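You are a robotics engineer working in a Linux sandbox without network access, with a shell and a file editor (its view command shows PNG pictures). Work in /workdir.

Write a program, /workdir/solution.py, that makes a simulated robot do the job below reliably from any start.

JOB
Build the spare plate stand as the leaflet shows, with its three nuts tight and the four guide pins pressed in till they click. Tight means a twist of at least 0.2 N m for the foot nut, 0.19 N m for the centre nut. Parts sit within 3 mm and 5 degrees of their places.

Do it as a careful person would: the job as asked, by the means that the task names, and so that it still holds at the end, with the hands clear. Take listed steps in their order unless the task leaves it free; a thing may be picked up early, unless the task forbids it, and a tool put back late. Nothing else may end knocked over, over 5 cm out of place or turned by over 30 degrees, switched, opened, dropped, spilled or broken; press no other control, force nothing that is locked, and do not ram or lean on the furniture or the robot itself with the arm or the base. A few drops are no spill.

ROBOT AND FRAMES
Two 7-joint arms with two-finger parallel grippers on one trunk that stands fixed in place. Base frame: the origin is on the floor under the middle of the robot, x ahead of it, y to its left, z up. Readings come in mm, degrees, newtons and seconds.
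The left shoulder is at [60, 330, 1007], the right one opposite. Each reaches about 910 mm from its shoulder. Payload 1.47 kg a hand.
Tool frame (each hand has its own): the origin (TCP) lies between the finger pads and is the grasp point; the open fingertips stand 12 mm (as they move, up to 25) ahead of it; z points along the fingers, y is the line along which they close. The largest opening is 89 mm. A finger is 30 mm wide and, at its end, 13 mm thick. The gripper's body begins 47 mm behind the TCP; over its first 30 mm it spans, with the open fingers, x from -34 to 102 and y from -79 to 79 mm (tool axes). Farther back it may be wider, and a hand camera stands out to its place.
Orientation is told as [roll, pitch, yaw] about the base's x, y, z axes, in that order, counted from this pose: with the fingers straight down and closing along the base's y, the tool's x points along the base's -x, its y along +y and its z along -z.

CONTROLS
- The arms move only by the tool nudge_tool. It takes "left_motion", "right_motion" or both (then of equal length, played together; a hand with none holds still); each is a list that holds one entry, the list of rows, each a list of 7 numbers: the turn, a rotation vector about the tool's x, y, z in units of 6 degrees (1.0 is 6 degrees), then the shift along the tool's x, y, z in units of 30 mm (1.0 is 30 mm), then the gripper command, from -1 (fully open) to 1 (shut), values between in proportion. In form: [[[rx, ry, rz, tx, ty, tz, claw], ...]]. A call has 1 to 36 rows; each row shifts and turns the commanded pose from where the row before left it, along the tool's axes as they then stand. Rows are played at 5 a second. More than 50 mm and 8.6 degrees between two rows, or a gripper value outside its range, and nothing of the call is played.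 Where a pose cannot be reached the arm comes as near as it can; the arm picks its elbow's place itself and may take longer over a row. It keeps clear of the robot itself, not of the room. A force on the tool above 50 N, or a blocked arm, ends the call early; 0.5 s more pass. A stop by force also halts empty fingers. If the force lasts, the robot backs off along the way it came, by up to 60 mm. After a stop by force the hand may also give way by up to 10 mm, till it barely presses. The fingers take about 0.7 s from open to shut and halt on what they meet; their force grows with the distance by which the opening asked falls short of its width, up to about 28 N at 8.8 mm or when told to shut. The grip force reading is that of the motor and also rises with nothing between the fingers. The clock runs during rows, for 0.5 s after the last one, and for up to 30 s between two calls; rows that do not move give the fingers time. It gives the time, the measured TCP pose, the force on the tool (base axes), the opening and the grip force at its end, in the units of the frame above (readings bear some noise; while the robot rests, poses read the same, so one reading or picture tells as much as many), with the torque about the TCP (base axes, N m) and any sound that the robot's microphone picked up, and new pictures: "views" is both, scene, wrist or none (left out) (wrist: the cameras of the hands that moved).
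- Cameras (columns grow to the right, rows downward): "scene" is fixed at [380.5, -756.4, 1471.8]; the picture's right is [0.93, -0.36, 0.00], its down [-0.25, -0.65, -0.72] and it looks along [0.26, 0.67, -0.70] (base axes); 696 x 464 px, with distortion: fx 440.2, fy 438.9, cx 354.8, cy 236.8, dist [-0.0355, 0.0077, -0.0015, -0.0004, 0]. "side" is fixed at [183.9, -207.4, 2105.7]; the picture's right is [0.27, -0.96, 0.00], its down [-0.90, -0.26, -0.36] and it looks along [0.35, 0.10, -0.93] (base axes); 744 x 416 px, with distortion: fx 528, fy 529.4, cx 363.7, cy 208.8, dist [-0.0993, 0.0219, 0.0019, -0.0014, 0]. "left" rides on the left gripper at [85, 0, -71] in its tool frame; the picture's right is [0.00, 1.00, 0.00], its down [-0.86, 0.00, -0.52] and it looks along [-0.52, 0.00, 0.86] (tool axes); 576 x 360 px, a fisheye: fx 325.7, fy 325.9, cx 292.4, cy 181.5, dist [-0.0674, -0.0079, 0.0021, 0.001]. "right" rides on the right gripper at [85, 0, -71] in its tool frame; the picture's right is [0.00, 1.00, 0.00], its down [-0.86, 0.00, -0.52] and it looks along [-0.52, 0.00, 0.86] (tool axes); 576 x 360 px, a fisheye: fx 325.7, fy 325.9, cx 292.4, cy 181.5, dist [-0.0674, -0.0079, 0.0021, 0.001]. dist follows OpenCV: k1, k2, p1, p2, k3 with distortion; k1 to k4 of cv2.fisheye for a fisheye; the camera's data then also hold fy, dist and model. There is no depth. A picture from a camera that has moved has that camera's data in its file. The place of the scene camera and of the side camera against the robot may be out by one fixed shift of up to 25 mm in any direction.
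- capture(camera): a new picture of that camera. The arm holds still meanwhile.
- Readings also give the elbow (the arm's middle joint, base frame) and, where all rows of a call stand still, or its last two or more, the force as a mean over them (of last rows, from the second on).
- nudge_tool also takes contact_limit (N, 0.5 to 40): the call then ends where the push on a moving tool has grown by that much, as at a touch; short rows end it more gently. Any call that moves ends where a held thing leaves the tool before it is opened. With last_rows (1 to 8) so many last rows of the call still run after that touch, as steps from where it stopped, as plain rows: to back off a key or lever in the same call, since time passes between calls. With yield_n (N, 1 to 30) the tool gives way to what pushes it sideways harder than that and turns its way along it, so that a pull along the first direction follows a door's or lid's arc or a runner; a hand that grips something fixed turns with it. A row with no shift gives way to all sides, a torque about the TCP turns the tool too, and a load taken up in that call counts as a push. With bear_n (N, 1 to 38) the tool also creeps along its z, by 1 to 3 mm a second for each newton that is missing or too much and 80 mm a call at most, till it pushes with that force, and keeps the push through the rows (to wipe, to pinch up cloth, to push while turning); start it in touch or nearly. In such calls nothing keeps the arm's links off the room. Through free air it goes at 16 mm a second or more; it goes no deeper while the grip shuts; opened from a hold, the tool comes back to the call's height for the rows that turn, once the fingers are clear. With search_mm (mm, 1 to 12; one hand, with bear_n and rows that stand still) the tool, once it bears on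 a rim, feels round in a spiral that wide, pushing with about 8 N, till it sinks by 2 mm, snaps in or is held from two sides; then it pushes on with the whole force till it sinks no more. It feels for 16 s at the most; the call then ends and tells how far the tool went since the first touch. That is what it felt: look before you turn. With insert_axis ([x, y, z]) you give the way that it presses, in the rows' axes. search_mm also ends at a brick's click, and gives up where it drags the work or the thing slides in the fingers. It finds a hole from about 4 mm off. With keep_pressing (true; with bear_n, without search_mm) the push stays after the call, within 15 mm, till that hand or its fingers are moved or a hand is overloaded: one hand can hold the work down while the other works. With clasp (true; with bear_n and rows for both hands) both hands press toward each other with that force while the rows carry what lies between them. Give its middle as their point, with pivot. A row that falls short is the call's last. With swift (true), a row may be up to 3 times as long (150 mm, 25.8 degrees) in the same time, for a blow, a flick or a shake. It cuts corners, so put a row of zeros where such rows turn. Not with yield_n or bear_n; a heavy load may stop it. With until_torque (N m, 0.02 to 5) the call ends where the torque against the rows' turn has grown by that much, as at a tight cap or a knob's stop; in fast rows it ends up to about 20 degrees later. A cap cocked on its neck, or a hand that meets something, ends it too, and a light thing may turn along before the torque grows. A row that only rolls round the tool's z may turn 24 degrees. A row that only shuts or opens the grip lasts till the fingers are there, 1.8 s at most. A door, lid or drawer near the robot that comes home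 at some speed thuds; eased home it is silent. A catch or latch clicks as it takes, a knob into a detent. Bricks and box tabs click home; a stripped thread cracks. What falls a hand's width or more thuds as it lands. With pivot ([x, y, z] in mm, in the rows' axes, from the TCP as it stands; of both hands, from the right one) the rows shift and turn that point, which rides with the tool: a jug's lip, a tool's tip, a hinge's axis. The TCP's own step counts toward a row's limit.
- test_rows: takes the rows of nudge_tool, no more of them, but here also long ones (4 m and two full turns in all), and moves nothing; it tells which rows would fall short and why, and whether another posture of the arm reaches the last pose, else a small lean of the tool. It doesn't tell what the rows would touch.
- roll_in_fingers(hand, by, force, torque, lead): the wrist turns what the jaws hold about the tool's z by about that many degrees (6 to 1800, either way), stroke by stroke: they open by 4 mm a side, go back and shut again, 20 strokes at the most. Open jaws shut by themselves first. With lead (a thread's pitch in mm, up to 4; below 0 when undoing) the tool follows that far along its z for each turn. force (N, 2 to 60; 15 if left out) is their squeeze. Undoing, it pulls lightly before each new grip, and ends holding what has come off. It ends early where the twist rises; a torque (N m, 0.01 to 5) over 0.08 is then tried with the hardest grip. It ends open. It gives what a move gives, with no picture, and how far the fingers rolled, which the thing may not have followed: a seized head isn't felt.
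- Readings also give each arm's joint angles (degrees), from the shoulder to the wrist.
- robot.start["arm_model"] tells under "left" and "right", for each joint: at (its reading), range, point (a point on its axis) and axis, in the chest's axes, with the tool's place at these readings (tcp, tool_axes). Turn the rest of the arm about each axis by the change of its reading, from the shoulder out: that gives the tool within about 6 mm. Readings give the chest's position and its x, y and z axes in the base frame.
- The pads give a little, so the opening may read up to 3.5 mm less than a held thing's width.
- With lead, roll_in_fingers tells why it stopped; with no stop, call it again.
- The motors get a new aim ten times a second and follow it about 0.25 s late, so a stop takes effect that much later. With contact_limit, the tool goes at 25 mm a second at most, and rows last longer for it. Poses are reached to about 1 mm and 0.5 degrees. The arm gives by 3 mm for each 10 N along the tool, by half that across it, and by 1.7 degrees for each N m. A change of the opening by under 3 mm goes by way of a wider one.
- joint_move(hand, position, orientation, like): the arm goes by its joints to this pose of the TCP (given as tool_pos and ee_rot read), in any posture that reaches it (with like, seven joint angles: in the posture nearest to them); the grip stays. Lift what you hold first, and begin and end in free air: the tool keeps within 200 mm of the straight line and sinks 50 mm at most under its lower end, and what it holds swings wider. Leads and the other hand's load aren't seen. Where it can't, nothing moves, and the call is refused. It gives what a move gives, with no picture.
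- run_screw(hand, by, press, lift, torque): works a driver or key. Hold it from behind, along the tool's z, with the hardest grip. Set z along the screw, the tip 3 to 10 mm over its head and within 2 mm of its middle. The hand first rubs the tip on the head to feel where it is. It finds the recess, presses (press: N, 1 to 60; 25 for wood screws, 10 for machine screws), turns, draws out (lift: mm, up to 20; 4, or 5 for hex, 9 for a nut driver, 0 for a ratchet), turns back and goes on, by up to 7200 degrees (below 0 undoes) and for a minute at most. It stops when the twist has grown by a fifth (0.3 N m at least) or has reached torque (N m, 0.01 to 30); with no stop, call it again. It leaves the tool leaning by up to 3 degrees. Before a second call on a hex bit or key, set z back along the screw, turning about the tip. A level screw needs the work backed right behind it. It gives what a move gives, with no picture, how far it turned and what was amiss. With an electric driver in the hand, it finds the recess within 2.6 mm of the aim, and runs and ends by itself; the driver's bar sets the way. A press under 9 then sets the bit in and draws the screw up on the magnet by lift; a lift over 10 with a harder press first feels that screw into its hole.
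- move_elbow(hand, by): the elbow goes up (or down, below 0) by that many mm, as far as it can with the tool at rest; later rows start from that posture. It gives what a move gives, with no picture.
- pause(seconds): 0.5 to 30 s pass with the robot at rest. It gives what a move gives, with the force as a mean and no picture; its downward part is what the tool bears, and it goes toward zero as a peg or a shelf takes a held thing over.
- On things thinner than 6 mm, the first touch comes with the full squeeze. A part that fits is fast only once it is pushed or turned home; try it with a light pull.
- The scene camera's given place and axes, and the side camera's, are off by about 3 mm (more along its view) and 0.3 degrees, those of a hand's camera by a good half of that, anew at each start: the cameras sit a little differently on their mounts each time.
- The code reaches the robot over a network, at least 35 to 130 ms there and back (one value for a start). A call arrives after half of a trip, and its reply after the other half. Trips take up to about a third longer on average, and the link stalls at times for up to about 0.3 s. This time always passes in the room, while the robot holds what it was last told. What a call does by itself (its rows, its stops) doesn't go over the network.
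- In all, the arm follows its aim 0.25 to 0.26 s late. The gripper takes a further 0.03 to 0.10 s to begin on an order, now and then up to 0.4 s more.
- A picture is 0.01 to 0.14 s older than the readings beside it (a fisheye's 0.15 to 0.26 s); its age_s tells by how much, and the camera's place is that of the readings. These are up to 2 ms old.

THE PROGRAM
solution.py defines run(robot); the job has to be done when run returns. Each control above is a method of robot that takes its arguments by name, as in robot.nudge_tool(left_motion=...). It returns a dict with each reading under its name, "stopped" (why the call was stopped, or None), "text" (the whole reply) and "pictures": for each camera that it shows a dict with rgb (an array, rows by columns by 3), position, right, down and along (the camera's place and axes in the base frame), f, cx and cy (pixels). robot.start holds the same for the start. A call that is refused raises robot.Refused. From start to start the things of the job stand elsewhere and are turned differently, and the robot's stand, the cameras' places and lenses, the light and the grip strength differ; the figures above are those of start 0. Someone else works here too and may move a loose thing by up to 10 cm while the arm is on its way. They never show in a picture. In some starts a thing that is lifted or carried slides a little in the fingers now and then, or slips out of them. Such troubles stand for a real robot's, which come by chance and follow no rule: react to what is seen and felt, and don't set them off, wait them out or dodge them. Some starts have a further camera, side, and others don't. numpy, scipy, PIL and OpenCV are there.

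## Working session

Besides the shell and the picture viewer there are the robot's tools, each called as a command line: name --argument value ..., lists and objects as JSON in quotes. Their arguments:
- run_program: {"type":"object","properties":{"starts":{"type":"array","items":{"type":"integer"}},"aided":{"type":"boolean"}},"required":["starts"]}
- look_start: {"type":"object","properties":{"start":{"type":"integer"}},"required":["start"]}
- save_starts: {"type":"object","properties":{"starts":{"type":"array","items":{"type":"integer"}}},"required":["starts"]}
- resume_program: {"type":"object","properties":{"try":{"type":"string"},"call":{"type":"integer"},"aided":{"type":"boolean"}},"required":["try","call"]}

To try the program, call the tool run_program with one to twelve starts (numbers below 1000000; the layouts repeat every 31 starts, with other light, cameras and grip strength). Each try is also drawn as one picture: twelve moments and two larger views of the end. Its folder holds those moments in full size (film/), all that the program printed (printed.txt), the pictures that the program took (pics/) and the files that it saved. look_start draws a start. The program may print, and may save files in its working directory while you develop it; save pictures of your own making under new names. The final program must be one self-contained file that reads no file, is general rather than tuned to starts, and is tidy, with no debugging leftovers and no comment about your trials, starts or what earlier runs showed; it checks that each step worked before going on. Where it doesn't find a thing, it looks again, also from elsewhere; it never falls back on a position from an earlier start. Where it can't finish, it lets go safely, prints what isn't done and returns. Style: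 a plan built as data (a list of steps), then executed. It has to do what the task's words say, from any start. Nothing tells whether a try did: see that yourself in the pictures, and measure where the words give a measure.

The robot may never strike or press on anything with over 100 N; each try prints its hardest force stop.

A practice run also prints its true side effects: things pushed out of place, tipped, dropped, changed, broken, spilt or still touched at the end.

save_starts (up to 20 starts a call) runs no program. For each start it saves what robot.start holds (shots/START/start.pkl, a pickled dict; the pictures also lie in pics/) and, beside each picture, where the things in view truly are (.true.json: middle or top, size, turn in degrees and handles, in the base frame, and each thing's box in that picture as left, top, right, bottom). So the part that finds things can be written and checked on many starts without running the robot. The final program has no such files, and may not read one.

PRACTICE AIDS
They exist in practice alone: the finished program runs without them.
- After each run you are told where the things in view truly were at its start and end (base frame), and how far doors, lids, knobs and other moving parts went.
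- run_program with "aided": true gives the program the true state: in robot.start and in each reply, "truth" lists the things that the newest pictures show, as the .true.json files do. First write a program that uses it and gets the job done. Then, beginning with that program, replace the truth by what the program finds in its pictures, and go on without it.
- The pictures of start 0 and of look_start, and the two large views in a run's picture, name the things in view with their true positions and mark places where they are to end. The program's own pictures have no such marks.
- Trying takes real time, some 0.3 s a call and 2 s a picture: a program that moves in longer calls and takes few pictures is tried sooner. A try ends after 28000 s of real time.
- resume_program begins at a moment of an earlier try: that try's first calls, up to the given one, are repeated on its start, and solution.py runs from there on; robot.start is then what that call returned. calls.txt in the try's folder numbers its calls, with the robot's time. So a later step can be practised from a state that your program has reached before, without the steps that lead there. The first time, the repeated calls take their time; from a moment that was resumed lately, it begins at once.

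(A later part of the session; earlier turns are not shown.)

```bash
cd /workdir && cat dev/src/g_job.py
```

```text
# ---------------------------------------------------------------- the work

@dataclass(eq=False)
class Seat:
    """A part's place on its parent, the height above that at which the two meet, and that at which it rests when set down."""
    kind: Kind
    parent: Kind
    place: tuple
    entry: float
    proud: float = 0.0
    torque: float = 0.0


HIGH_LOOKOUTS = ((620, 330), (620, -330), (560, 100), (560, -100), (700, 450), (700, -450))
LOOKOUTS = {"left": ((60, 340), (170, 220), (150, 20), (20, 130)), "right": ((20, -450), (0, -280), (110, -130))}
SLIDING, TURNING = (0.3, 0.5, 4, 0.3, 0.3, 0.7), (3, 0.5, 3, 0.5, 4, 1)
SCATTER = ((0, 0), (0, 0), (1.5, 0), (-1.5, 0), (0, 1.5), (0, -1.5))
STROKE_LIFT = 3.0
ATTEMPTS = 8


class Job:
    def __init__(self, robot):
        self.arms = {hand: Arm(robot, hand) for hand in HANDS}
        self.arm, self.bench = self.arms["left"], Bench()
        self.seated, self.fast, self.stand_is_lost = {}, set(), False
        self.load = self.move = self.origin = self.grasp = self.usual_grasp = self.usual_support = None

    # ---- getting about

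    def use(self, hand):
        if self.arm.hand != hand:
            self.park()
        self.arm = self.arms[hand]
        if self.arm.swivel >= 90:
            self.unwind()
        return self.arm

    def high_pose(self, x, y):
        place = np.array([x, y * side_of(self.arm.hand), 1120])
        return tool(place, outward(self.arm.hand, place))

    def park(self):
        self.travel(self.high_pose(280, 620), OPEN)

    def unwind(self):
        """Brings an arm that has twisted itself back to its usual posture, high above the table."""
        with contextlib.suppress(Trouble):
            self.travel(self.high_pose(520, 450), OPEN)
        self.arm.swing(self.high_pose(520, 450))

    def travel(self, pose, opening=0.0):
        """Takes the hand to a pose by a clear path, changing its opening only once it is under way."""
        arm, riding = self.arm, fingers(self.arm.width)
        riding += self.load.kind.solids.at(inv(self.grasp)) if self.load else fingers(opening)
        path = route(arm.hand, arm.pose, pose, riding, self.bench.obstacles(self.load))
        early = min(2, len(path) - 1)
        arm.follow(path, [arm.opening] * early + [opening] * (len(path) - early))
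        arm.raise_elbow()

    def look_from(self, hand, pose):
        """A view from that pose, or from higher up if there is no room for the hand."""
        poses = np.array(within_reach(hand, [raised(pose, by) for by in (0, 50, 100, 150, 200)]))
        room = room_around(hand, poses, fingers(OPEN), self.bench.obstacles()).min(axis=1)
        self.use(hand)
        self.travel(poses[np.argmax(room.clip(max=15))], OPEN)
        return self.arm.look()

    def close_views(self, place):
        """Three views of whatever is on the table at a place."""
        place = np.append(place[:2], self.bench.top_near(place))
        hand = min(HANDS, key=lambda hand: norm(place - shoulder(hand)) - 80 * (hand == self.arm.hand))
        return [self.look_from(hand, camera_pose(place, 290, outward(hand, place) + turn, pitch))
                for turn, pitch in ((60, 12), (0, 31), (-60, 12))]

    # ---- finding things

    @property
    def base(self):
        return self.bench.all(BASE)[0]

    def lookout(self, offset):
        return camera_pose(self.base.place + (*offset, 0), 400)

    def find_base(self):
        views = []
        for x, y in HIGH_LOOKOUTS:
            hand, pose = "left" if y > 0 else "right", camera_pose((x, y, TABLE), 540)
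            if len(views) < 2:
                self.arm = self.arms[hand]
                self.arm.swing(pose)
                views.append(self.arm.look())
            else:
                views.append(self.look_from(hand, pose))
            if len(views) > 1:
                self.bench = Bench()
                self.bench.measure_room(views)
                if self.bench.discover(views, [BASE]):
                    return
        raise Trouble("the base is nowhere to be seen")

    def survey(self):
        """Looks over the whole table, checks each arm and its camera against the base, and finds all things."""
        views, base = [], self.base
        for hand, offsets in LOOKOUTS.items():
            side = side_of(hand)
            poses = [self.lookout(offset) for offset in offsets]
            poses += [camera_pose(base.place + (0, 30 * side, 13), 280, 180 + turn * side, pitch)
                      for turn, pitch in ((0, 5), (90, 15), (-90, 15))]
            own = [self.look_from(hand, pose) for pose in poses]
            mount, pose, support = calibrate(base.pose, own, Solids())
            if support < 0.5:
                self.stand_is_lost = True
                raise Trouble(f"the {hand} camera does not show the base clearly")
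            base.pose = base.pose if views else pose
            self.arm.mount, self.arm.offset = mount, self.arm.offset + base.place - pose[:3, 3]
            for view in own:
                view.mount, view.given = mount, shifted(view.given, base.place - pose[:3, 3])
            views += own
        self.bench.discover(views, (COLUMN, CARRIER, SLIDE, HOLDER, REST, RAIL, FOOT_NUT, PIN, CENTRE_NUT))

    def examine(self, kind, place, seat=None):
        """Looks closely at a place for a missing part, which may also have come to sit in the seat."""
        views = self.close_views(place)
        if not (seat and seat.kind is kind and self.confirm(seat, views)):
            self.bench.discover(views, [kind], place, enough=1.9)

    def search(self, seat=None):
        """Looks again for any part whose place is not known: first where it was last seen, then all round."""
        bench, views = self.bench, []
        for kind in bench.missing(PARTS):
            if kind in bench.last_seen:
                self.examine(kind, bench.last_seen.pop(kind), seat)
        places = [(hand, self.lookout(offset)) for hand, offsets in LOOKOUTS.items() for offset in offsets]
        for hand, pose in sorted(places, key=lambda place: (place[0] != self.arm.hand, norm(place[1] - self.arm.pose))):
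            if not bench.missing(PARTS):
                return
            views.append(self.look_from(hand, pose))
            bench.review(views[-1])
            for thing in bench.discover(views, bench.missing(PARTS)) if len(views) > 1 else ():
                bench.forget(thing)
                self.examine(thing.kind.upright, thing.place, seat)

    def sight_stand(self, view, piece=None):
        """Brings the stand's place up to date from a view: first as a whole, then by the piece that matters, if it shows well."""
        seen = self.bench.track_stand([view])
        note("stand", *DEV["stand"])
        if not seen:
            self.stand_is_lost = True
            raise Trouble("the stand is not where it was")
        if piece and len(outline(piece.kind, piece.pose, view, self.bench.solids(piece))[0]) > 30:
            pose, support = refine(piece.kind, piece.pose, [view], self.bench.solids(piece), (1, 1, 0.2, 0.05, 0.05, 1), CLOSE)
            if support > 0.6:
                self.bench.move_stand(piece, pose)

    # ---- picking up

    def still_there(self, thing, view):
        """Fits a part afresh to a view, and tells whether it lies as the plan took it to."""
        pose, support = self.bench.fit(thing, [view], 1.2)
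        if support < 0.85:
            pose, support = max((pose, support), self.bench.fit(thing, [view], 6), key=lambda fit: fit[1] + 0.1 * (fit[0] is pose))
        if support < 0.5:
            self.bench.forget(thing)
            return False
        shift, thing.pose = thing.distance_from(pose), pose
        if thing.kind is RAIL and self.bench.shows_holes(thing, view):
            thing.kind = RAIL_UPSIDE_DOWN
            return False
        return shift < 4

    def approach(self, move):
        """Brings the open hand round the part. Returns False if things are no longer as the plan took them to be."""
        thing, arm = move.thing, self.use(move.hand)
        self.travel(raised(thing.pose @ move.held, HOVER), move.grip.opening)
        view = arm.look()
        if self.bench.review(view) or not self.still_there(thing, view):
            return False
        for height in (HOVER / 2, 4):
            if arm.feel(raised(thing.pose @ move.held, height), 8):
                self.bench.forget(thing)
                raise Trouble(f"the hand met something on its way down to the {thing.kind.name}")
        if not self.still_there(thing, arm.look()):
            arm.go(raised(arm.pose, HOVER))
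            return False
        arm.settle(thing.pose @ move.held, 1.0)
        return True

    def take(self, move):
        """Shuts the hand on the part, sees how it sits between the fingers and lifts it a little."""
        thing, arm = move.thing, self.arm
        arm.grip(0)
        if thing.kind in FLAT_RAILS and 0.9 < abs(arm.width - move.grip.width) < 3 and abs(arm.width - 17) < 2:
            thing.kind = RAIL if arm.width > 17 else RAIL_ON_SIDE
            raise Trouble("the rail's width shows that it lies another way up")
        view = arm.look()
        miss = inv(move.held) @ inv(thing.pose) @ arm.pose
        guess = arm.pose @ inv(move.held @ frame(miss[:3, 3] * (1, 0, 1), pitch=math.degrees(math.asin(miss[0, 2]))))
        freedom = (1.5, 0.5, 1 if thing.is_propped else 0.3, 0.3, 0.7, 0 if thing.kind.is_round else 1)
        thing.pose, support = refine(thing.kind, guess, [view], self.bench.solids(thing), freedom, WIDE, self.pivot())
        if support < 0.5 or not -3.5 < arm.width - move.grip.width < 2.5:
            self.bench.forget(thing)
            raise Trouble(f"the fingers did not get a proper hold of the {thing.kind.name}")
        self.load, self.origin, self.usual_support = thing, thing.pose, support
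        self.grasp = self.usual_grasp = inv(thing.pose) @ arm.pose
        arm.go(raised(arm.pose, 25), 12)

    def pivot(self):
        """The level frame between the finger pads, about whose y axis a held part may turn."""
        return frame(apply(self.arm.pose, (0, 0, 15)), tool_angles(self.arm.pose)[0])

    def see_load(self, view):
        """Finds how the load sits in the hand, where it may have slid down or turned. Returns whether it could."""
        thing, pose, pivot = self.load, self.arm.pose, self.pivot()
        others, falls = self.bench.solids(thing), np.arange(0, min(thing.kind.height / 2, 50) + 6, 5)
        trials = [((0, 0, -fall, 0, 0, 0), SLIDING) for fall in falls]
        trials += [((ahead, 0, -fall, 0, pitch, 0), TURNING) for pitch in (0, 8, -8, 16, -16, 26, -26)
                   for ahead, fall in ((0, 0), (0, -5), (0, 7), (4, 2), (-4, 2))]
        best = -1
        for index, (change, freedom) in enumerate(trials):
            guess = pivot @ twist(change) @ inv(pivot) @ pose @ inv(self.usual_grasp)
            found, support = refine(thing.kind, guess, [view], others, freedom, WIDE, pivot)
            if support > best + 0.04:
                best, thing.pose, changed = support, found, index > 0
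            if best > self.usual_support - 0.12:
                break
        DEV["support"] = best
        if best < 0.45 or self.arm.width < self.move.grip.width - 4:
            return False
        self.grasp = inv(thing.pose) @ pose
        if changed:
            self.usual_grasp = self.grasp
        return True

    # ---- setting down

    def withdraw(self):
        """Rises until the fingertips are above whatever stands between them, as far as the arm reaches."""
        pose = self.arm.pose
        self.rise(np.clip(self.bench.top_near(pose[:3, 3]) + 40 - pose[2, 3], 30, 110))

    def rise(self, height, step=20.0):
        arm = self.arm
        while height > 30 and Posture(arm.hand, raised(arm.pose, height)).stretch[0] > FULL_STRETCH:
            height -= 10
        arm.go(raised(arm.pose, height), step)

    def let_go(self):
        """Opens the hand and rises. Returns what it held."""
        arm, thing = self.arm, self.load
        arm.ease()
        thing.pose, self.load = arm.pose @ inv(self.grasp), None
        arm.grip(self.move.grip.opening)
        self.withdraw()
        return thing

    def set_down(self, goal, is_tipped=False):
        arm = self.arm
        self.travel(raised(goal, 45) @ self.grasp)
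        self.see_load(arm.look())
        if arm.width < EMPTY:
            raise Trouble(f"the {self.load.kind.name} is no longer in the hand")
        arm.feel(raised(goal, 22) @ self.grasp, 8) or arm.feel(raised(goal, 8) @ self.grasp, 8) or arm.feel(raised(goal, -5) @ self.grasp, 4, 4)
        thing = self.let_go()
        if is_tipped:
            goal, thing.kind = goal @ tipping(thing.kind), thing.kind.becomes
            goal[2, 3] = TABLE
        thing.pose = goal
        self.still_there(thing, arm.look())

    def set_in(self, seat):
        """Lines the load up with its seat by sight and lowers it by feel, trying a little aside if it meets the rim."""
        arm, thing, parent, clicks = self.arm, self.load, self.parent_of(seat), self.arm.clicks
        inside = inv(parent.pose) @ self.move.goal

        def over(height, offset=(0, 0)):
            return shifted(parent.pose @ inside, self.pivot()[:3, :3] @ (*offset, height)) @ self.grasp

        def height():
            return (arm.pose @ inv(self.grasp) - parent.pose @ inside)[2, 3]

        def take_aim():
            view = arm.look()
            if not self.see_load(view):
                raise Trouble(f"the {thing.kind.name} has slipped in the hand")
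            self.sight_stand(view, parent)

        self.fast.discard(seat)
        self.travel(over(seat.entry + 22))
        take_aim()
        for offset in SCATTER:
            arm.go(over(seat.entry + 9))
            take_aim()
            arm.settle(over(seat.entry + 4, offset), 0.6, inv(self.grasp)[:3, 3])
            arm.feel(over(max(seat.entry - 7, seat.proud - 2), offset), 4, 3)
            note("height", height())
            self.sink(seat, height)
            for force, highest in ((16, 10), (24, 6.5)) if thing.kind is PIN else ():
                if arm.clicks == clicks and height() < highest:
                    arm.bear(force)
                    note("pressed", force, height(), arm.clicks - clicks)
                if arm.clicks > clicks:
                    self.fast.add(seat)
            if seat in self.fast or thing.kind is not PIN and height() < seat.proud + 3:
                self.bench.forget(self.let_go())
                if not self.confirm(seat, [arm.look()]):
                    raise Trouble(f"the {thing.kind.name} is not seen in its place")
                return
            arm.ease()
            arm.go(raised(arm.pose, max(seat.entry + 9 - height(), 3)), 10)
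        self.stand_is_lost = True
        raise Trouble(f"the {thing.kind.name} does not go into its place")

    def sink(self, seat, height):
        """Lowers the load for as long as it makes way, giving way sideways wherever it catches."""
        arm, before = self.arm, np.inf
        while seat.proud + 1.5 < height() < before - 0.5:
            before = height()
            if before < seat.entry - 3:
                arm.feel(raised(arm.pose, seat.proud - 3 - before), 9)
                note("height feel", height())
            if height() > seat.proud + 1.5:
                arm.bear(7)
                note("height bear", height())

    def confirm(self, seat, views):
        """Checks by sight whether a part sits in a seat, and notes it if so. A pin that has not clicked counts as loose."""
        thing = Thing(seat.kind, raised(self.place_of(seat), 0 if seat in self.fast else seat.proud))
        pose, support = refine(thing.kind, thing.pose, views, self.bench.solids(), (1, 1, 0.5, 0.3, 0.3, 1), CLOSE)
        shares = [self.bench.share(thing, view, thing.kind.colours) for view in views]
        note("confirm", thing.kind.name, float(support), thing.distance_from(pose), np.array(shares))
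        if support < 0.5 or thing.distance_from(pose) > 3 or any(share < 0.3 for share in shares):
            return False
        thing.pose = frame((*pose[:2, 3], thing.place[2]), heading(pose[:3, 0]))
        self.bench.things.append(thing)
        if thing.kind is not PIN or seat in self.fast:
            thing.loose, self.seated[seat] = False, thing
        return True

    def carry_out(self, move, seat=None):
        self.move = move
        if not self.approach(move):
            return
        if move.purpose == "twist":
            self.arm.grip(0)
            self.arm.grip(OPEN)
            self.withdraw()
            self.bench.forget(move.thing)
            return
        self.take(move)
        if move.purpose == "fit":
            self.set_in(seat)
        else:
            self.set_down(move.goal, move.purpose == "tip")

    # ---- after trouble

    def recover(self):
        """Gets the hand free and clear, putting back what it still holds, and makes the planner try another grip."""
        arm, thing = self.arm, self.load
        arm.ease()
        if self.move:
            self.move.grip.cost += 1
        if thing:
            arm.grip(0)
            thing.pose = arm.pose @ inv(self.grasp)
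        if thing and arm.width >= EMPTY:
            rises = np.arange(15, 91, 15)
            room = thing.kind.solids.gaps(np.array([raised(thing.pose, by) for by in rises]), self.bench.solids(thing))
            self.rise(rises[np.argmax(room.min(axis=1).clip(max=5))], 12)
            self.set_down(self.origin)
        else:
            if arm.opening == 0 and arm.width >= EMPTY:
                arm.grip(min(arm.width + 10, OPEN))
            self.load = None
            if thing:
                note("DROP", thing.kind.name, six(thing.pose))
                self.bench.forget(thing)
            with contextlib.suppress(Trouble):
                self.rise(np.clip(TABLE + 300 - arm.pose[2, 3], 0, HOVER))
            if arm.swivel > 45:
                self.unwind()
        if self.stand_is_lost:
            self.stand_is_lost = not self.bench.find_stand([self.look_from(arm.hand, self.lookout((0, y))) for y in (80, -80)])

    def attempt(self, title, action, *details):
        """Carries out one step of the plan, again and again if there is trouble. Returns whether it is done."""
        for attempt in range(ATTEMPTS):
            try:
                if attempt:
                    self.recover()
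                action(self, *details)
                return True
            except Trouble as trouble:
                print(f"{title}: {trouble}")
        return False

    def give_up(self):
        """Leaves nothing in the hand and takes it away."""
        def set_down_here():
            if self.load:
                self.arm.feel(raised(self.arm.pose, TABLE - self.arm.pose[2, 3]), 5)
                self.let_go()

        for action in (self.recover, set_down_here, self.park):
            try:
                action()
            except Trouble as trouble:
                print(f"giving up: {trouble}")

    # ---- the steps

    def parent_of(self, seat):
        return self.bench.all(seat.parent)[0]

    def place_of(self, seat):
        return self.parent_of(seat).pose @ frame(seat.place)

    def fit(self, seat):
        """Brings a part into a seat, by way of whatever moves that takes."""
        for _ in range(16):
            if seat not in self.seated:
                self.search(seat)
            if seat in self.seated:
                return
            move = plan_move(self.bench, self.bench.all(seat.kind, loose=True), self.place_of(seat), seat.entry + 20)
            if move is None:
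                for thing in self.bench.all(seat.kind, loose=True):
                    self.bench.forget(thing)
                raise Trouble(f"no {seat.kind.name} is within reach")
            self.carry_out(move, seat)
        raise Trouble(f"the {seat.kind.name} is still not in its place")

    def make_room(self, *seats):
        """Moves aside a part that stands where the hand must swing to turn these nuts."""
        def roomy():
            strokes = [plan_strokes(self.bench, seat.kind, self.place_of(seat), self.seated.get(seat)) for seat in seats]
            return all(stroke and stroke.first - stroke.last > 45 for stroke in strokes)

        for _ in range(4):
            self.search()
            move = not roomy() and plan_clearing(self.bench, [self.place_of(seat)[:3, 3] for seat in seats], roomy)
            if not move:
                return
            self.carry_out(move)

    def tighten(self, seat):
        """Turns a nut down stroke by stroke. Once it resists, goes on in small steps until the twist reads high enough."""
        self.make_room(seat)
        nut = self.seated[seat]
        plan = plan_strokes(self.bench, seat.kind, self.place_of(seat), nut)
        if plan is None:
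            raise Trouble(f"there is no room to turn the {seat.kind.name}")
        arm, opening = self.use(plan.hand), plan.grip.opening
        note("strokes", plan.hand, tool_angles(plan.grip.pose)[1], plan.first, plan.last, plan.entry)

        def sweep(start, end):
            return [frame(self.place_of(seat)[:3, 3] + (0, 0, STROKE_LIFT), yaw) @ plan.grip.pose
                    for yaw in np.linspace(start, end, math.ceil(abs(start - end) / 8) + 1)]

        self.travel(raised(sweep(plan.entry, plan.first)[0], 25), opening)
        self.sight_stand(arm.look(), self.parent_of(seat))
        stroke, axis = sweep(plan.first, plan.last), self.place_of(seat)[:3, 3]
        if arm.feel(sweep(plan.entry, plan.first)[0], 8):
            raise Trouble(f"the hand met something on its way down to the {seat.kind.name}")
        arm.follow(sweep(plan.entry, plan.first))
        turns, resists, firm = 0.0, False, 0
        while firm < 3:
            if turns > seat.proud + 4:
                raise Trouble(f"the {seat.kind.name} does not get tight")
            start = None
            if resists:
                twists = self.turn_in_steps(axis, min(plan.first - plan.last, 60))
                note("twists", turns, np.array(twists))
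                firm, resists = firm + sum(twist > seat.torque + 0.02 for twist in twists), max(twists) > 0.15
            else:
                stopped = arm.play(stroke[:1] + stroke, [opening] + [0] * len(stroke), until_torque=0.22)
                resists, start = stopped or arm.torque_about(axis) > 0.12 or turns > seat.proud + 1, None if stopped else stroke[-1]
            here = plan.first + wrap(tool_angles(arm.pose)[0] - plan.first)
            turns += max(plan.first - here, 10) / 360
            back = [arm.pose if start is None else start] + sweep(here, plan.first if firm < 3 else plan.entry)[1:]
            arm.follow(back, [opening] * len(back), start)
        self.withdraw()
        view, nut.pose = arm.look(), self.place_of(seat)
        self.sight_stand(view)
        pose, support = refine(nut.kind, raised(nut.pose, 2), [view], self.bench.solids(nut), (1, 1, 3, 0, 0, 0), WIDE)
        if support > 0.6 and pose[2, 3] - nut.place[2] > seat.proud - 1.5:
            raise Trouble(f"the {seat.kind.name} is stiff but not down on its seat")
        self.fast.add(seat)

    def turn_in_steps(self, axis, angle):
        """Grips a nut and turns it 5 degrees at a time, giving way to sideways force. Returns the twist after each step."""
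        arm, twists = self.arm, []
        arm.grip(0)
        for _ in range(round(angle / 5)):
            arm.follow([shifted(turned(arm.pose, axis, -5), arm.force * GIVE)])
            twists.append(arm.torque_about(axis))
        return twists

    def inspect(self, *seats):
        """Looks at the finished stand and fits again whichever of these parts is out of its place."""
        views = self.close_views(self.base.place)
        self.sight_stand(views[1], self.parent_of(seats[0]))
        for seat in seats:
            if seat in self.seated:
                self.bench.forget(self.seated.pop(seat))
                self.confirm(seat, views)
            self.fit(seat)


COLUMN_SEAT = Seat(COLUMN, BASE, (0, 0, 13), 21)
FOOT_NUT_SEATS = [Seat(FOOT_NUT, BASE, (x, y, 19), 15, 6, 0.2) for x, y in pair(78)]
SLIDE_SEAT = Seat(SLIDE, COLUMN, (0, 0, 81), 55)
CARRIER_SEAT = Seat(CARRIER, SLIDE, (0, 0, 68), 23)
CENTRE_NUT_SEAT = Seat(CENTRE_NUT, SLIDE, (0, 0, 78), 13, 6.5, 0.19)
RAIL_SEATS = [Seat(RAIL, CARRIER, (0, y, 10), 7) for y in (31.5, -31.5)]
PIN_SEATS = [Seat(PIN, CARRIER, (x, y, 2), 8, 4) for x, y in corners(62, 50)]

PLAN = [
    ("find the base", Job.find_base),
    ("find the parts", Job.survey),
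    ("set the column on the base", Job.fit, COLUMN_SEAT),
    ("make room for the foot nuts", Job.make_room, *FOOT_NUT_SEATS),
    ("put on the first foot nut", Job.fit, FOOT_NUT_SEATS[0]),
    ("tighten the first foot nut", Job.tighten, FOOT_NUT_SEATS[0]),
    ("put on the second foot nut", Job.fit, FOOT_NUT_SEATS[1]),
    ("tighten the second foot nut", Job.tighten, FOOT_NUT_SEATS[1]),
    ("put the slide in the column", Job.fit, SLIDE_SEAT),
    ("lay the carrier on the slide", Job.fit, CARRIER_SEAT),
    ("put on the centre nut", Job.fit, CENTRE_NUT_SEAT),
    ("tighten the centre nut", Job.tighten, CENTRE_NUT_SEAT),
    *((f"lay rail {number}", Job.fit, seat) for number, seat in enumerate(RAIL_SEATS, 1)),
    *((f"press in guide pin {number}", Job.fit, seat) for number, seat in enumerate(PIN_SEATS, 1)),
    ("check the rails and pins", Job.inspect, *RAIL_SEATS, *PIN_SEATS),
    ("take the hands away", Job.park),
]


def run(robot):
    job = Job(robot)
    for number, step in enumerate(PLAN):
        if not job.attempt(*step):
            job.give_up()
            print("Not done:", ", ".join(title for title, *_ in PLAN[number:]))
            return
    print("The stand is built.")
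```

```bash
cd /workdir && cat dev/src/a_geometry.py dev/src/b_parts.py
```

```text
"""Builds the spare plate stand from the leaflet.

The hand cameras find the parts and keep a model of the table up to date, a
planner picks a hand, a grasp and a clear path for each part, and the steps of
PLAN are carried out in order, each checked before the next one begins.
Lengths are in mm, angles in degrees, poses are 4 x 4 matrices in the base frame.
"""
import contextlib
import itertools
import math
from dataclasses import dataclass, field, replace

import cv2
import numpy as np
from numpy.linalg import inv, norm
from scipy.spatial.transform import Rotation

HANDS = ("left", "right")
TABLE = 740.0


class Trouble(Exception):
    """Something did not go as planned."""


# ---------------------------------------------------------------- geometry

def frame(place=(0, 0, 0), yaw=0.0, pitch=0.0, roll=0.0):
    (cy, sy), (cp, sp), (cr, sr) = ((math.cos(a), math.sin(a)) for a in map(math.radians, (yaw, pitch, roll)))
    return np.array([[cy * cp, cy * sp * sr - sy * cr, cy * sp * cr + sy * sr, place[0]],
                     [sy * cp, sy * sp * sr + cy * cr, sy * sp * cr - cy * sr, place[1]],
                     [-sp, cp * sr, cp * cr, place[2]],
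                     [0.0, 0.0, 0.0, 1.0]])


def twist(amounts):
    """The small motion given by three shifts and three turns about x, y and z."""
    return frame(amounts[:3], *amounts[:2:-1])


def apply(pose, points):
    return np.asarray(points, float) @ pose[:3, :3].T + pose[:3, 3]


def shifted(pose, by):
    return frame(by) @ pose


def raised(pose, by):
    return shifted(pose, (0, 0, by))


def turned(pose, centre, angle):
    """The pose after a turn about the vertical through a point."""
    return frame(centre, angle) @ frame(-np.asarray(centre)) @ pose


def heading(vector):
    return math.degrees(math.atan2(vector[1], vector[0]))


def wrap(angle):
    return (angle + 180) % 360 - 180


def turn_between(a, b):
    return math.degrees(math.acos(np.clip((np.trace(a[:3, :3].T @ b[:3, :3]) - 1) / 2, -1, 1)))


class Solids:
    """A union of boxes and cylinders, each with its own frame and half sizes."""

    def __init__(self, poses=(), halves=(), rounds=()):
        self.poses = np.reshape(poses, (-1, 4, 4)).astype(float)
        self.halves = np.reshape(halves, (-1, 3)).astype(float)
        self.rounds = np.array(rounds, bool)

    def __add__(self, other):
        return Solids(np.concatenate([self.poses, other.poses]), np.concatenate([self.halves, other.halves]),
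                      np.concatenate([self.rounds, other.rounds]))

    def __iter__(self):
        return (Solids(*one) for one in zip(self.poses, self.halves, self.rounds[:, None]))

    def at(self, pose):
        return Solids(pose @ self.poses, self.halves, self.rounds)

    def grown(self, by):
        return Solids(self.poses, self.halves + by, self.rounds)

    def local(self, points):
        return (np.asarray(points, float)[None] - self.poses[:, None, :3, 3]) @ self.poses[:, :3, :3]

    def distances(self, points):
        """The signed distance of every point from every solid."""
        local = self.local(points)
        out = np.abs(local) - self.halves[:, None]
        radial = np.hypot(local[self.rounds, :, 0], local[self.rounds, :, 1]) - self.halves[self.rounds, :1]
        out[self.rounds, :, 0], out[self.rounds, :, 1] = radial, -np.inf
        return norm(np.maximum(out, 0), axis=2) + np.minimum(out.max(axis=2), 0)

    def distance(self, points):
        return self.distances(points).min(axis=0, initial=np.inf)

    def only(self, keep):
        return Solids(self.poses[keep], self.halves[keep], self.rounds[keep])

    def near(self, point, radius):
        return self.only(self.distances([point])[:, 0] < radius)

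    def gaps(self, poses, others, rise=0.0):
        """The least room between these solids, set at each pose and swept up by rise, and each of the others."""
        mine = poses[:, None] @ self.poses
        mine[..., 2, 3] += rise / 2
        found = others.distances(mine[..., :3, 3].reshape(-1, 3)).T.reshape(*mine.shape[:2], -1)
        found -= norm(self.halves, axis=1)[:, None] + rise / 2
        pose, own, other = np.nonzero(found < 30)
        a, b = mine[pose, own], others.poses[other]
        axes_a, axes_b = a[:, :3, :3].transpose(0, 2, 1), b[:, :3, :3].transpose(0, 2, 1)
        both = np.concatenate([axes_a, axes_b], axis=1)
        axes = np.concatenate([both, np.cross(both, (0, 0, 1)), np.cross(axes_a[:, :, None], axes_b[:, None]).reshape(-1, 9, 3)], axis=1) + 1e-9
        axes /= norm(axes, axis=2, keepdims=True)
        room = np.abs(axes @ (b - a)[:, :3, 3:])[..., 0] - np.abs(axes[..., 2]) * rise / 2
        for placed, halves, rounds in ((a, self.halves[own], self.rounds[own]), (b, others.halves[other], others.rounds[other])):
            x, y, z = (np.abs(axes @ placed[:, :3, :3]) * halves[:, None]).transpose(2, 0, 1)
            room -= np.where(rounds[:, None], np.hypot(x, y), x + y) + z
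        found[pose, own, other] = room.max(axis=1, initial=-np.inf)
        return found.min(axis=1)

    def hides(self, eye, points):
        """For each point, whether a solid lies between it and the eye."""
        start = self.local([eye])
        ray = self.local(points) - start + 1e-9
        one, two = (-self.halves[:, None] - start) / ray, (self.halves[:, None] - start) / ray
        enter, leave = np.minimum(one, two), np.maximum(one, two)
        start, ray = start[self.rounds, :, :2], ray[self.rounds, :, :2]
        square = (ray * ray).sum(axis=2)
        middle = -(ray * start).sum(axis=2) / square
        spread = np.sqrt(np.maximum(middle ** 2 - ((start * start).sum(axis=2) - self.halves[self.rounds, :1] ** 2) / square, 0))
        enter[self.rounds, :, 0], leave[self.rounds, :, 0] = middle - spread, middle + spread
        enter, leave = enter.max(axis=2), leave.min(axis=2)
        return ((enter < leave) & (enter < 1) & (leave > 0)).any(axis=0)

    def skin(self, step):
        """Points spread over the surface."""
        found = [np.zeros((0, 3))]
        for pose, half, is_round in zip(self.poses, self.halves, self.rounds):
            grid = np.stack(np.meshgrid(*(np.linspace(-1, 1, int(2 * h / step) + 2) for h in half)), -1).reshape(-1, 3)
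            grid = grid[np.abs(grid).max(axis=1) == 1]
            if is_round:
                grid[:, :2] *= (np.abs(grid[:, :2]).max(axis=1) / (norm(grid[:, :2], axis=1) + 1e-9))[:, None]
            found.append(apply(pose, grid * half))
        return np.concatenate(found)

    def rims(self, step):
        """Points along all edges, as rows of: place, normal of one face, normal of the other."""
        found = [np.zeros((0, 3, 3))]
        for pose, half, is_round in zip(self.poses, self.halves, self.rounds):
            axes, rows = np.eye(3), []
            if is_round:
                for angle in np.linspace(0, math.tau, max(12, int(math.tau * half[0] / step)), endpoint=False):
                    out = np.array([math.cos(angle), math.sin(angle), 0])
                    rows += [(half * (out + end), out, end) for end in (axes[2], -axes[2])]
            else:
                for axis, one, two in itertools.product(range(3), (1, -1), (1, -1)):
                    count = max(1, int(2 * half[axis] / step))
                    normals = one * axes[axis - 1], two * axes[axis - 2]
                    rows += [(half * (sum(normals) + along * axes[axis]), *normals)
                             for along in (2 * np.arange(count) + 1) / count - 1]
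            rows = np.array(rows) @ pose[:3, :3].T
            rows[:, 0] += pose[:3, 3]
            found.append(rows)
        return np.concatenate(found)


def block(xs, ys, zs):
    low, high = np.sort(np.array([xs, ys, zs], float), axis=1).T
    return Solids(frame((low + high) / 2), (high - low) / 2, [False])


def slab(length, width, zs, places=((0, 0),)):
    return union(block((x - length / 2, x + length / 2), (y - width / 2, y + width / 2), zs) for x, y in places)


def rod(diameter, zs, places=((0, 0),)):
    boxes = slab(diameter, diameter, zs, places)
    return Solids(boxes.poses, boxes.halves, ~boxes.rounds)


def union(solids):
    return sum(solids, Solids())


def pair(x):
    return [(x, 0), (-x, 0)]


def corners(x, y):
    return [(x, y), (x, -y), (-x, y), (-x, -y)]


# ---------------------------------------------------------------- the things on the table

@dataclass(eq=False)
class Kind:
    """A type of thing, lying in one way. Its frame is level and lies in the middle of its underside.

    turns is the number of headings at which it looks the same, faint holds the edges that pictures do not show well.
    For a fallen part, posture is the upright part's frame, and becomes is the kind that one tipping makes of it.
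    """
    name: str
    colours: tuple
    solids: Solids
    holes: Solids = field(default_factory=Solids)
    faint: Solids = field(default_factory=Solids)
    turns: int = 2
    count: int = 1
    bevel: float = 0.0
    upright: "Kind" = None
    becomes: "Kind" = None
    posture: np.ndarray = field(default_factory=frame)

    def __post_init__(self):
        self.upright, self.is_round = self.upright or self, self.turns > 2
        self.skin, self.core = self.solids.skin(6), self.solids.grown(-min(2.5, self.solids.halves.min())).skin(6)
        self.height = self.skin[:, 2].max()
        self.radius = norm(self.skin[:, :2], axis=1).max()
        step = np.clip(self.radius / 20, 1.5, 8)
        rims = self.solids.rims(step)
        filled = sum(self.solids.distance(rims[:, 0] + 0.2 * (a * rims[:, 1] + b * rims[:, 2])) < 0
                     for a, b in corners(1, 1))
        rims[:, 0] -= self.bevel * (rims[:, 1] + rims[:, 2])
        mouths = self.holes.rims(step)
        mouths = mouths[self.solids.distance(mouths[:, 0] + 0.2 * mouths[:, 2]) > 0]
        self.edges = np.concatenate([rims[filled == 1], mouths])

    def fallen(self, manner, posture, turns=1, becomes=None):
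        points = self.solids.at(posture).rims(1)[:, 0]
        low, high = points.min(axis=0), points.max(axis=0)
        posture = shifted(posture, -np.append((low + high)[:2] / 2, low[2]))
        return replace(self, name=f"{self.name} {manner}", solids=self.solids.at(posture), holes=self.holes.at(posture),
                       faint=self.faint.at(posture), turns=turns, becomes=becomes or self, posture=posture)


BASE = Kind("base", ("dark",), slab(230, 130, (0, 13)) + rod(6, (13, 34), pair(78)), bevel=0.3)
COLUMN = Kind("column", ("metal",), slab(190, 56, (0, 6)) + slab(80, 42.4, (6, 136)),
              rod(8.5, (0, 6), pair(78)) + slab(73, 35, (3, 136)))
SLIDE = Kind("slide", ("dark",), slab(72, 33.5, (0, 55)) + slab(79.4, 42.4, (55, 68.5))
             + rod(5.5, (68.5, 91)) + rod(5.5, (68.5, 76), pair(28)), faint=slab(80, 40, (-1, 3)))
CARRIER = Kind("carrier", ("metal",), slab(94, 48, (0, 10)) + slab(30, 120, (0, 10), pair(62))
               + rod(5, (10, 17), corners(54, 31.5)), rod(8.5, (0, 10), [(0, 0)] + pair(28)) + rod(9.5, (0, 10), corners(62, 50)),
               bevel=0.35)
RAIL = Kind("rail", ("blue",), slab(122, 18, (0, 16)), count=2)
FOOT_NUT = Kind("foot nut", ("orange", "wood"), rod(25.1, (0, 16)) + rod(27, (0.8, 15)), rod(7, (0, 16)) + rod(10.4, (0, 16)),
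                turns=24, count=2, faint=rod(30, (14, 15.5)) + rod(30, (-1, 0.5)))
CENTRE_NUT = Kind("centre nut", ("metal", "wood", "orange"), rod(23.2, (0, 12.3)) + rod(25.6, (0.7, 11.5)), rod(7.2, (0, 12.3)) + rod(10.6, (0, 12.3)),
                  turns=24, faint=rod(30, (11, 12)) + rod(30, (-1, 0.4)))
PIN = Kind("guide pin", ("red",), rod(6, (0, 8)) + rod(13.6, (8, 29)) + rod(6.2, (29, 38.6)), turns=24, count=4,
           faint=rod(16, (28.5, 38)) + rod(16, (-1, 2)))
HOLDER = Kind("parts holder", ("dark",), slab(84, 84, (0, 17)))
REST = Kind("wooden rest", ("wood", "orange"), slab(102, 10, (0, 12)) + slab(10, 76, (0, 12), pair(56)))
LEAFLET = Kind("leaflet", ("metal", "dark", "blue", "red", "orange", "wood"), slab(420, 193, (0, 2)))
LEAFLET_BOARD = Kind("leaflet's board", (), slab(420, 2, (0, 328)).at(frame((0, -96, 0), roll=-36)))
PARTS = (COLUMN, CARRIER, SLIDE, RAIL, FOOT_NUT, PIN, CENTRE_NUT)

FLAT_COLUMN = COLUMN.fallen("lying flat", frame(pitch=93) @ frame(yaw=90))
FLAT_SLIDE = SLIDE.fallen("lying flat", frame(pitch=85.4) @ frame(yaw=90))
SLIDE_ON_EDGE = SLIDE.fallen("on its edge", frame(pitch=86.2))
FOOT_NUT_ON_EDGE = FOOT_NUT.fallen("on its edge", frame(pitch=90), 2)
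CENTRE_NUT_ON_EDGE = CENTRE_NUT.fallen("on its edge", frame(pitch=90), 2)
LYING_PIN = PIN.fallen("lying down", frame(pitch=90))
RAIL_ON_END = RAIL.fallen("on its end", frame(pitch=90))
RAIL_ON_SIDE = RAIL.fallen("on its side", frame(roll=90), 2, RAIL_ON_END)
RAIL_UPSIDE_DOWN = RAIL.fallen("upside down", frame(roll=180), 2, RAIL_ON_END)
FLAT_RAILS = (RAIL, RAIL_ON_SIDE, RAIL_UPSIDE_DOWN)
# The fallen parts that their outline tells from upright ones.
FALLEN = (FLAT_COLUMN, FLAT_SLIDE, SLIDE_ON_EDGE, FOOT_NUT_ON_EDGE, CENTRE_NUT_ON_EDGE, LYING_PIN, RAIL_ON_SIDE, RAIL_ON_END)


@dataclass(eq=False)
class Thing:
    kind: Kind
    pose: np.ndarray
    loose: bool = True

    @property
    def place(self):
        return self.pose[:3, 3]

    @property
    def solids(self):
        return self.kind.solids.at(self.pose)

    def distance_from(self, pose):
        """How far any point of it would shift if it took that pose."""
        return np.abs(apply(pose, self.kind.skin) - apply(self.pose, self.kind.skin)).max()

    @property
    def is_propped(self):
        """Whether it rests on something other than the table."""
        return self.place[2] > TABLE + 1.5 or self.pose[2, 2] < math.cos(math.radians(1.5))
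```

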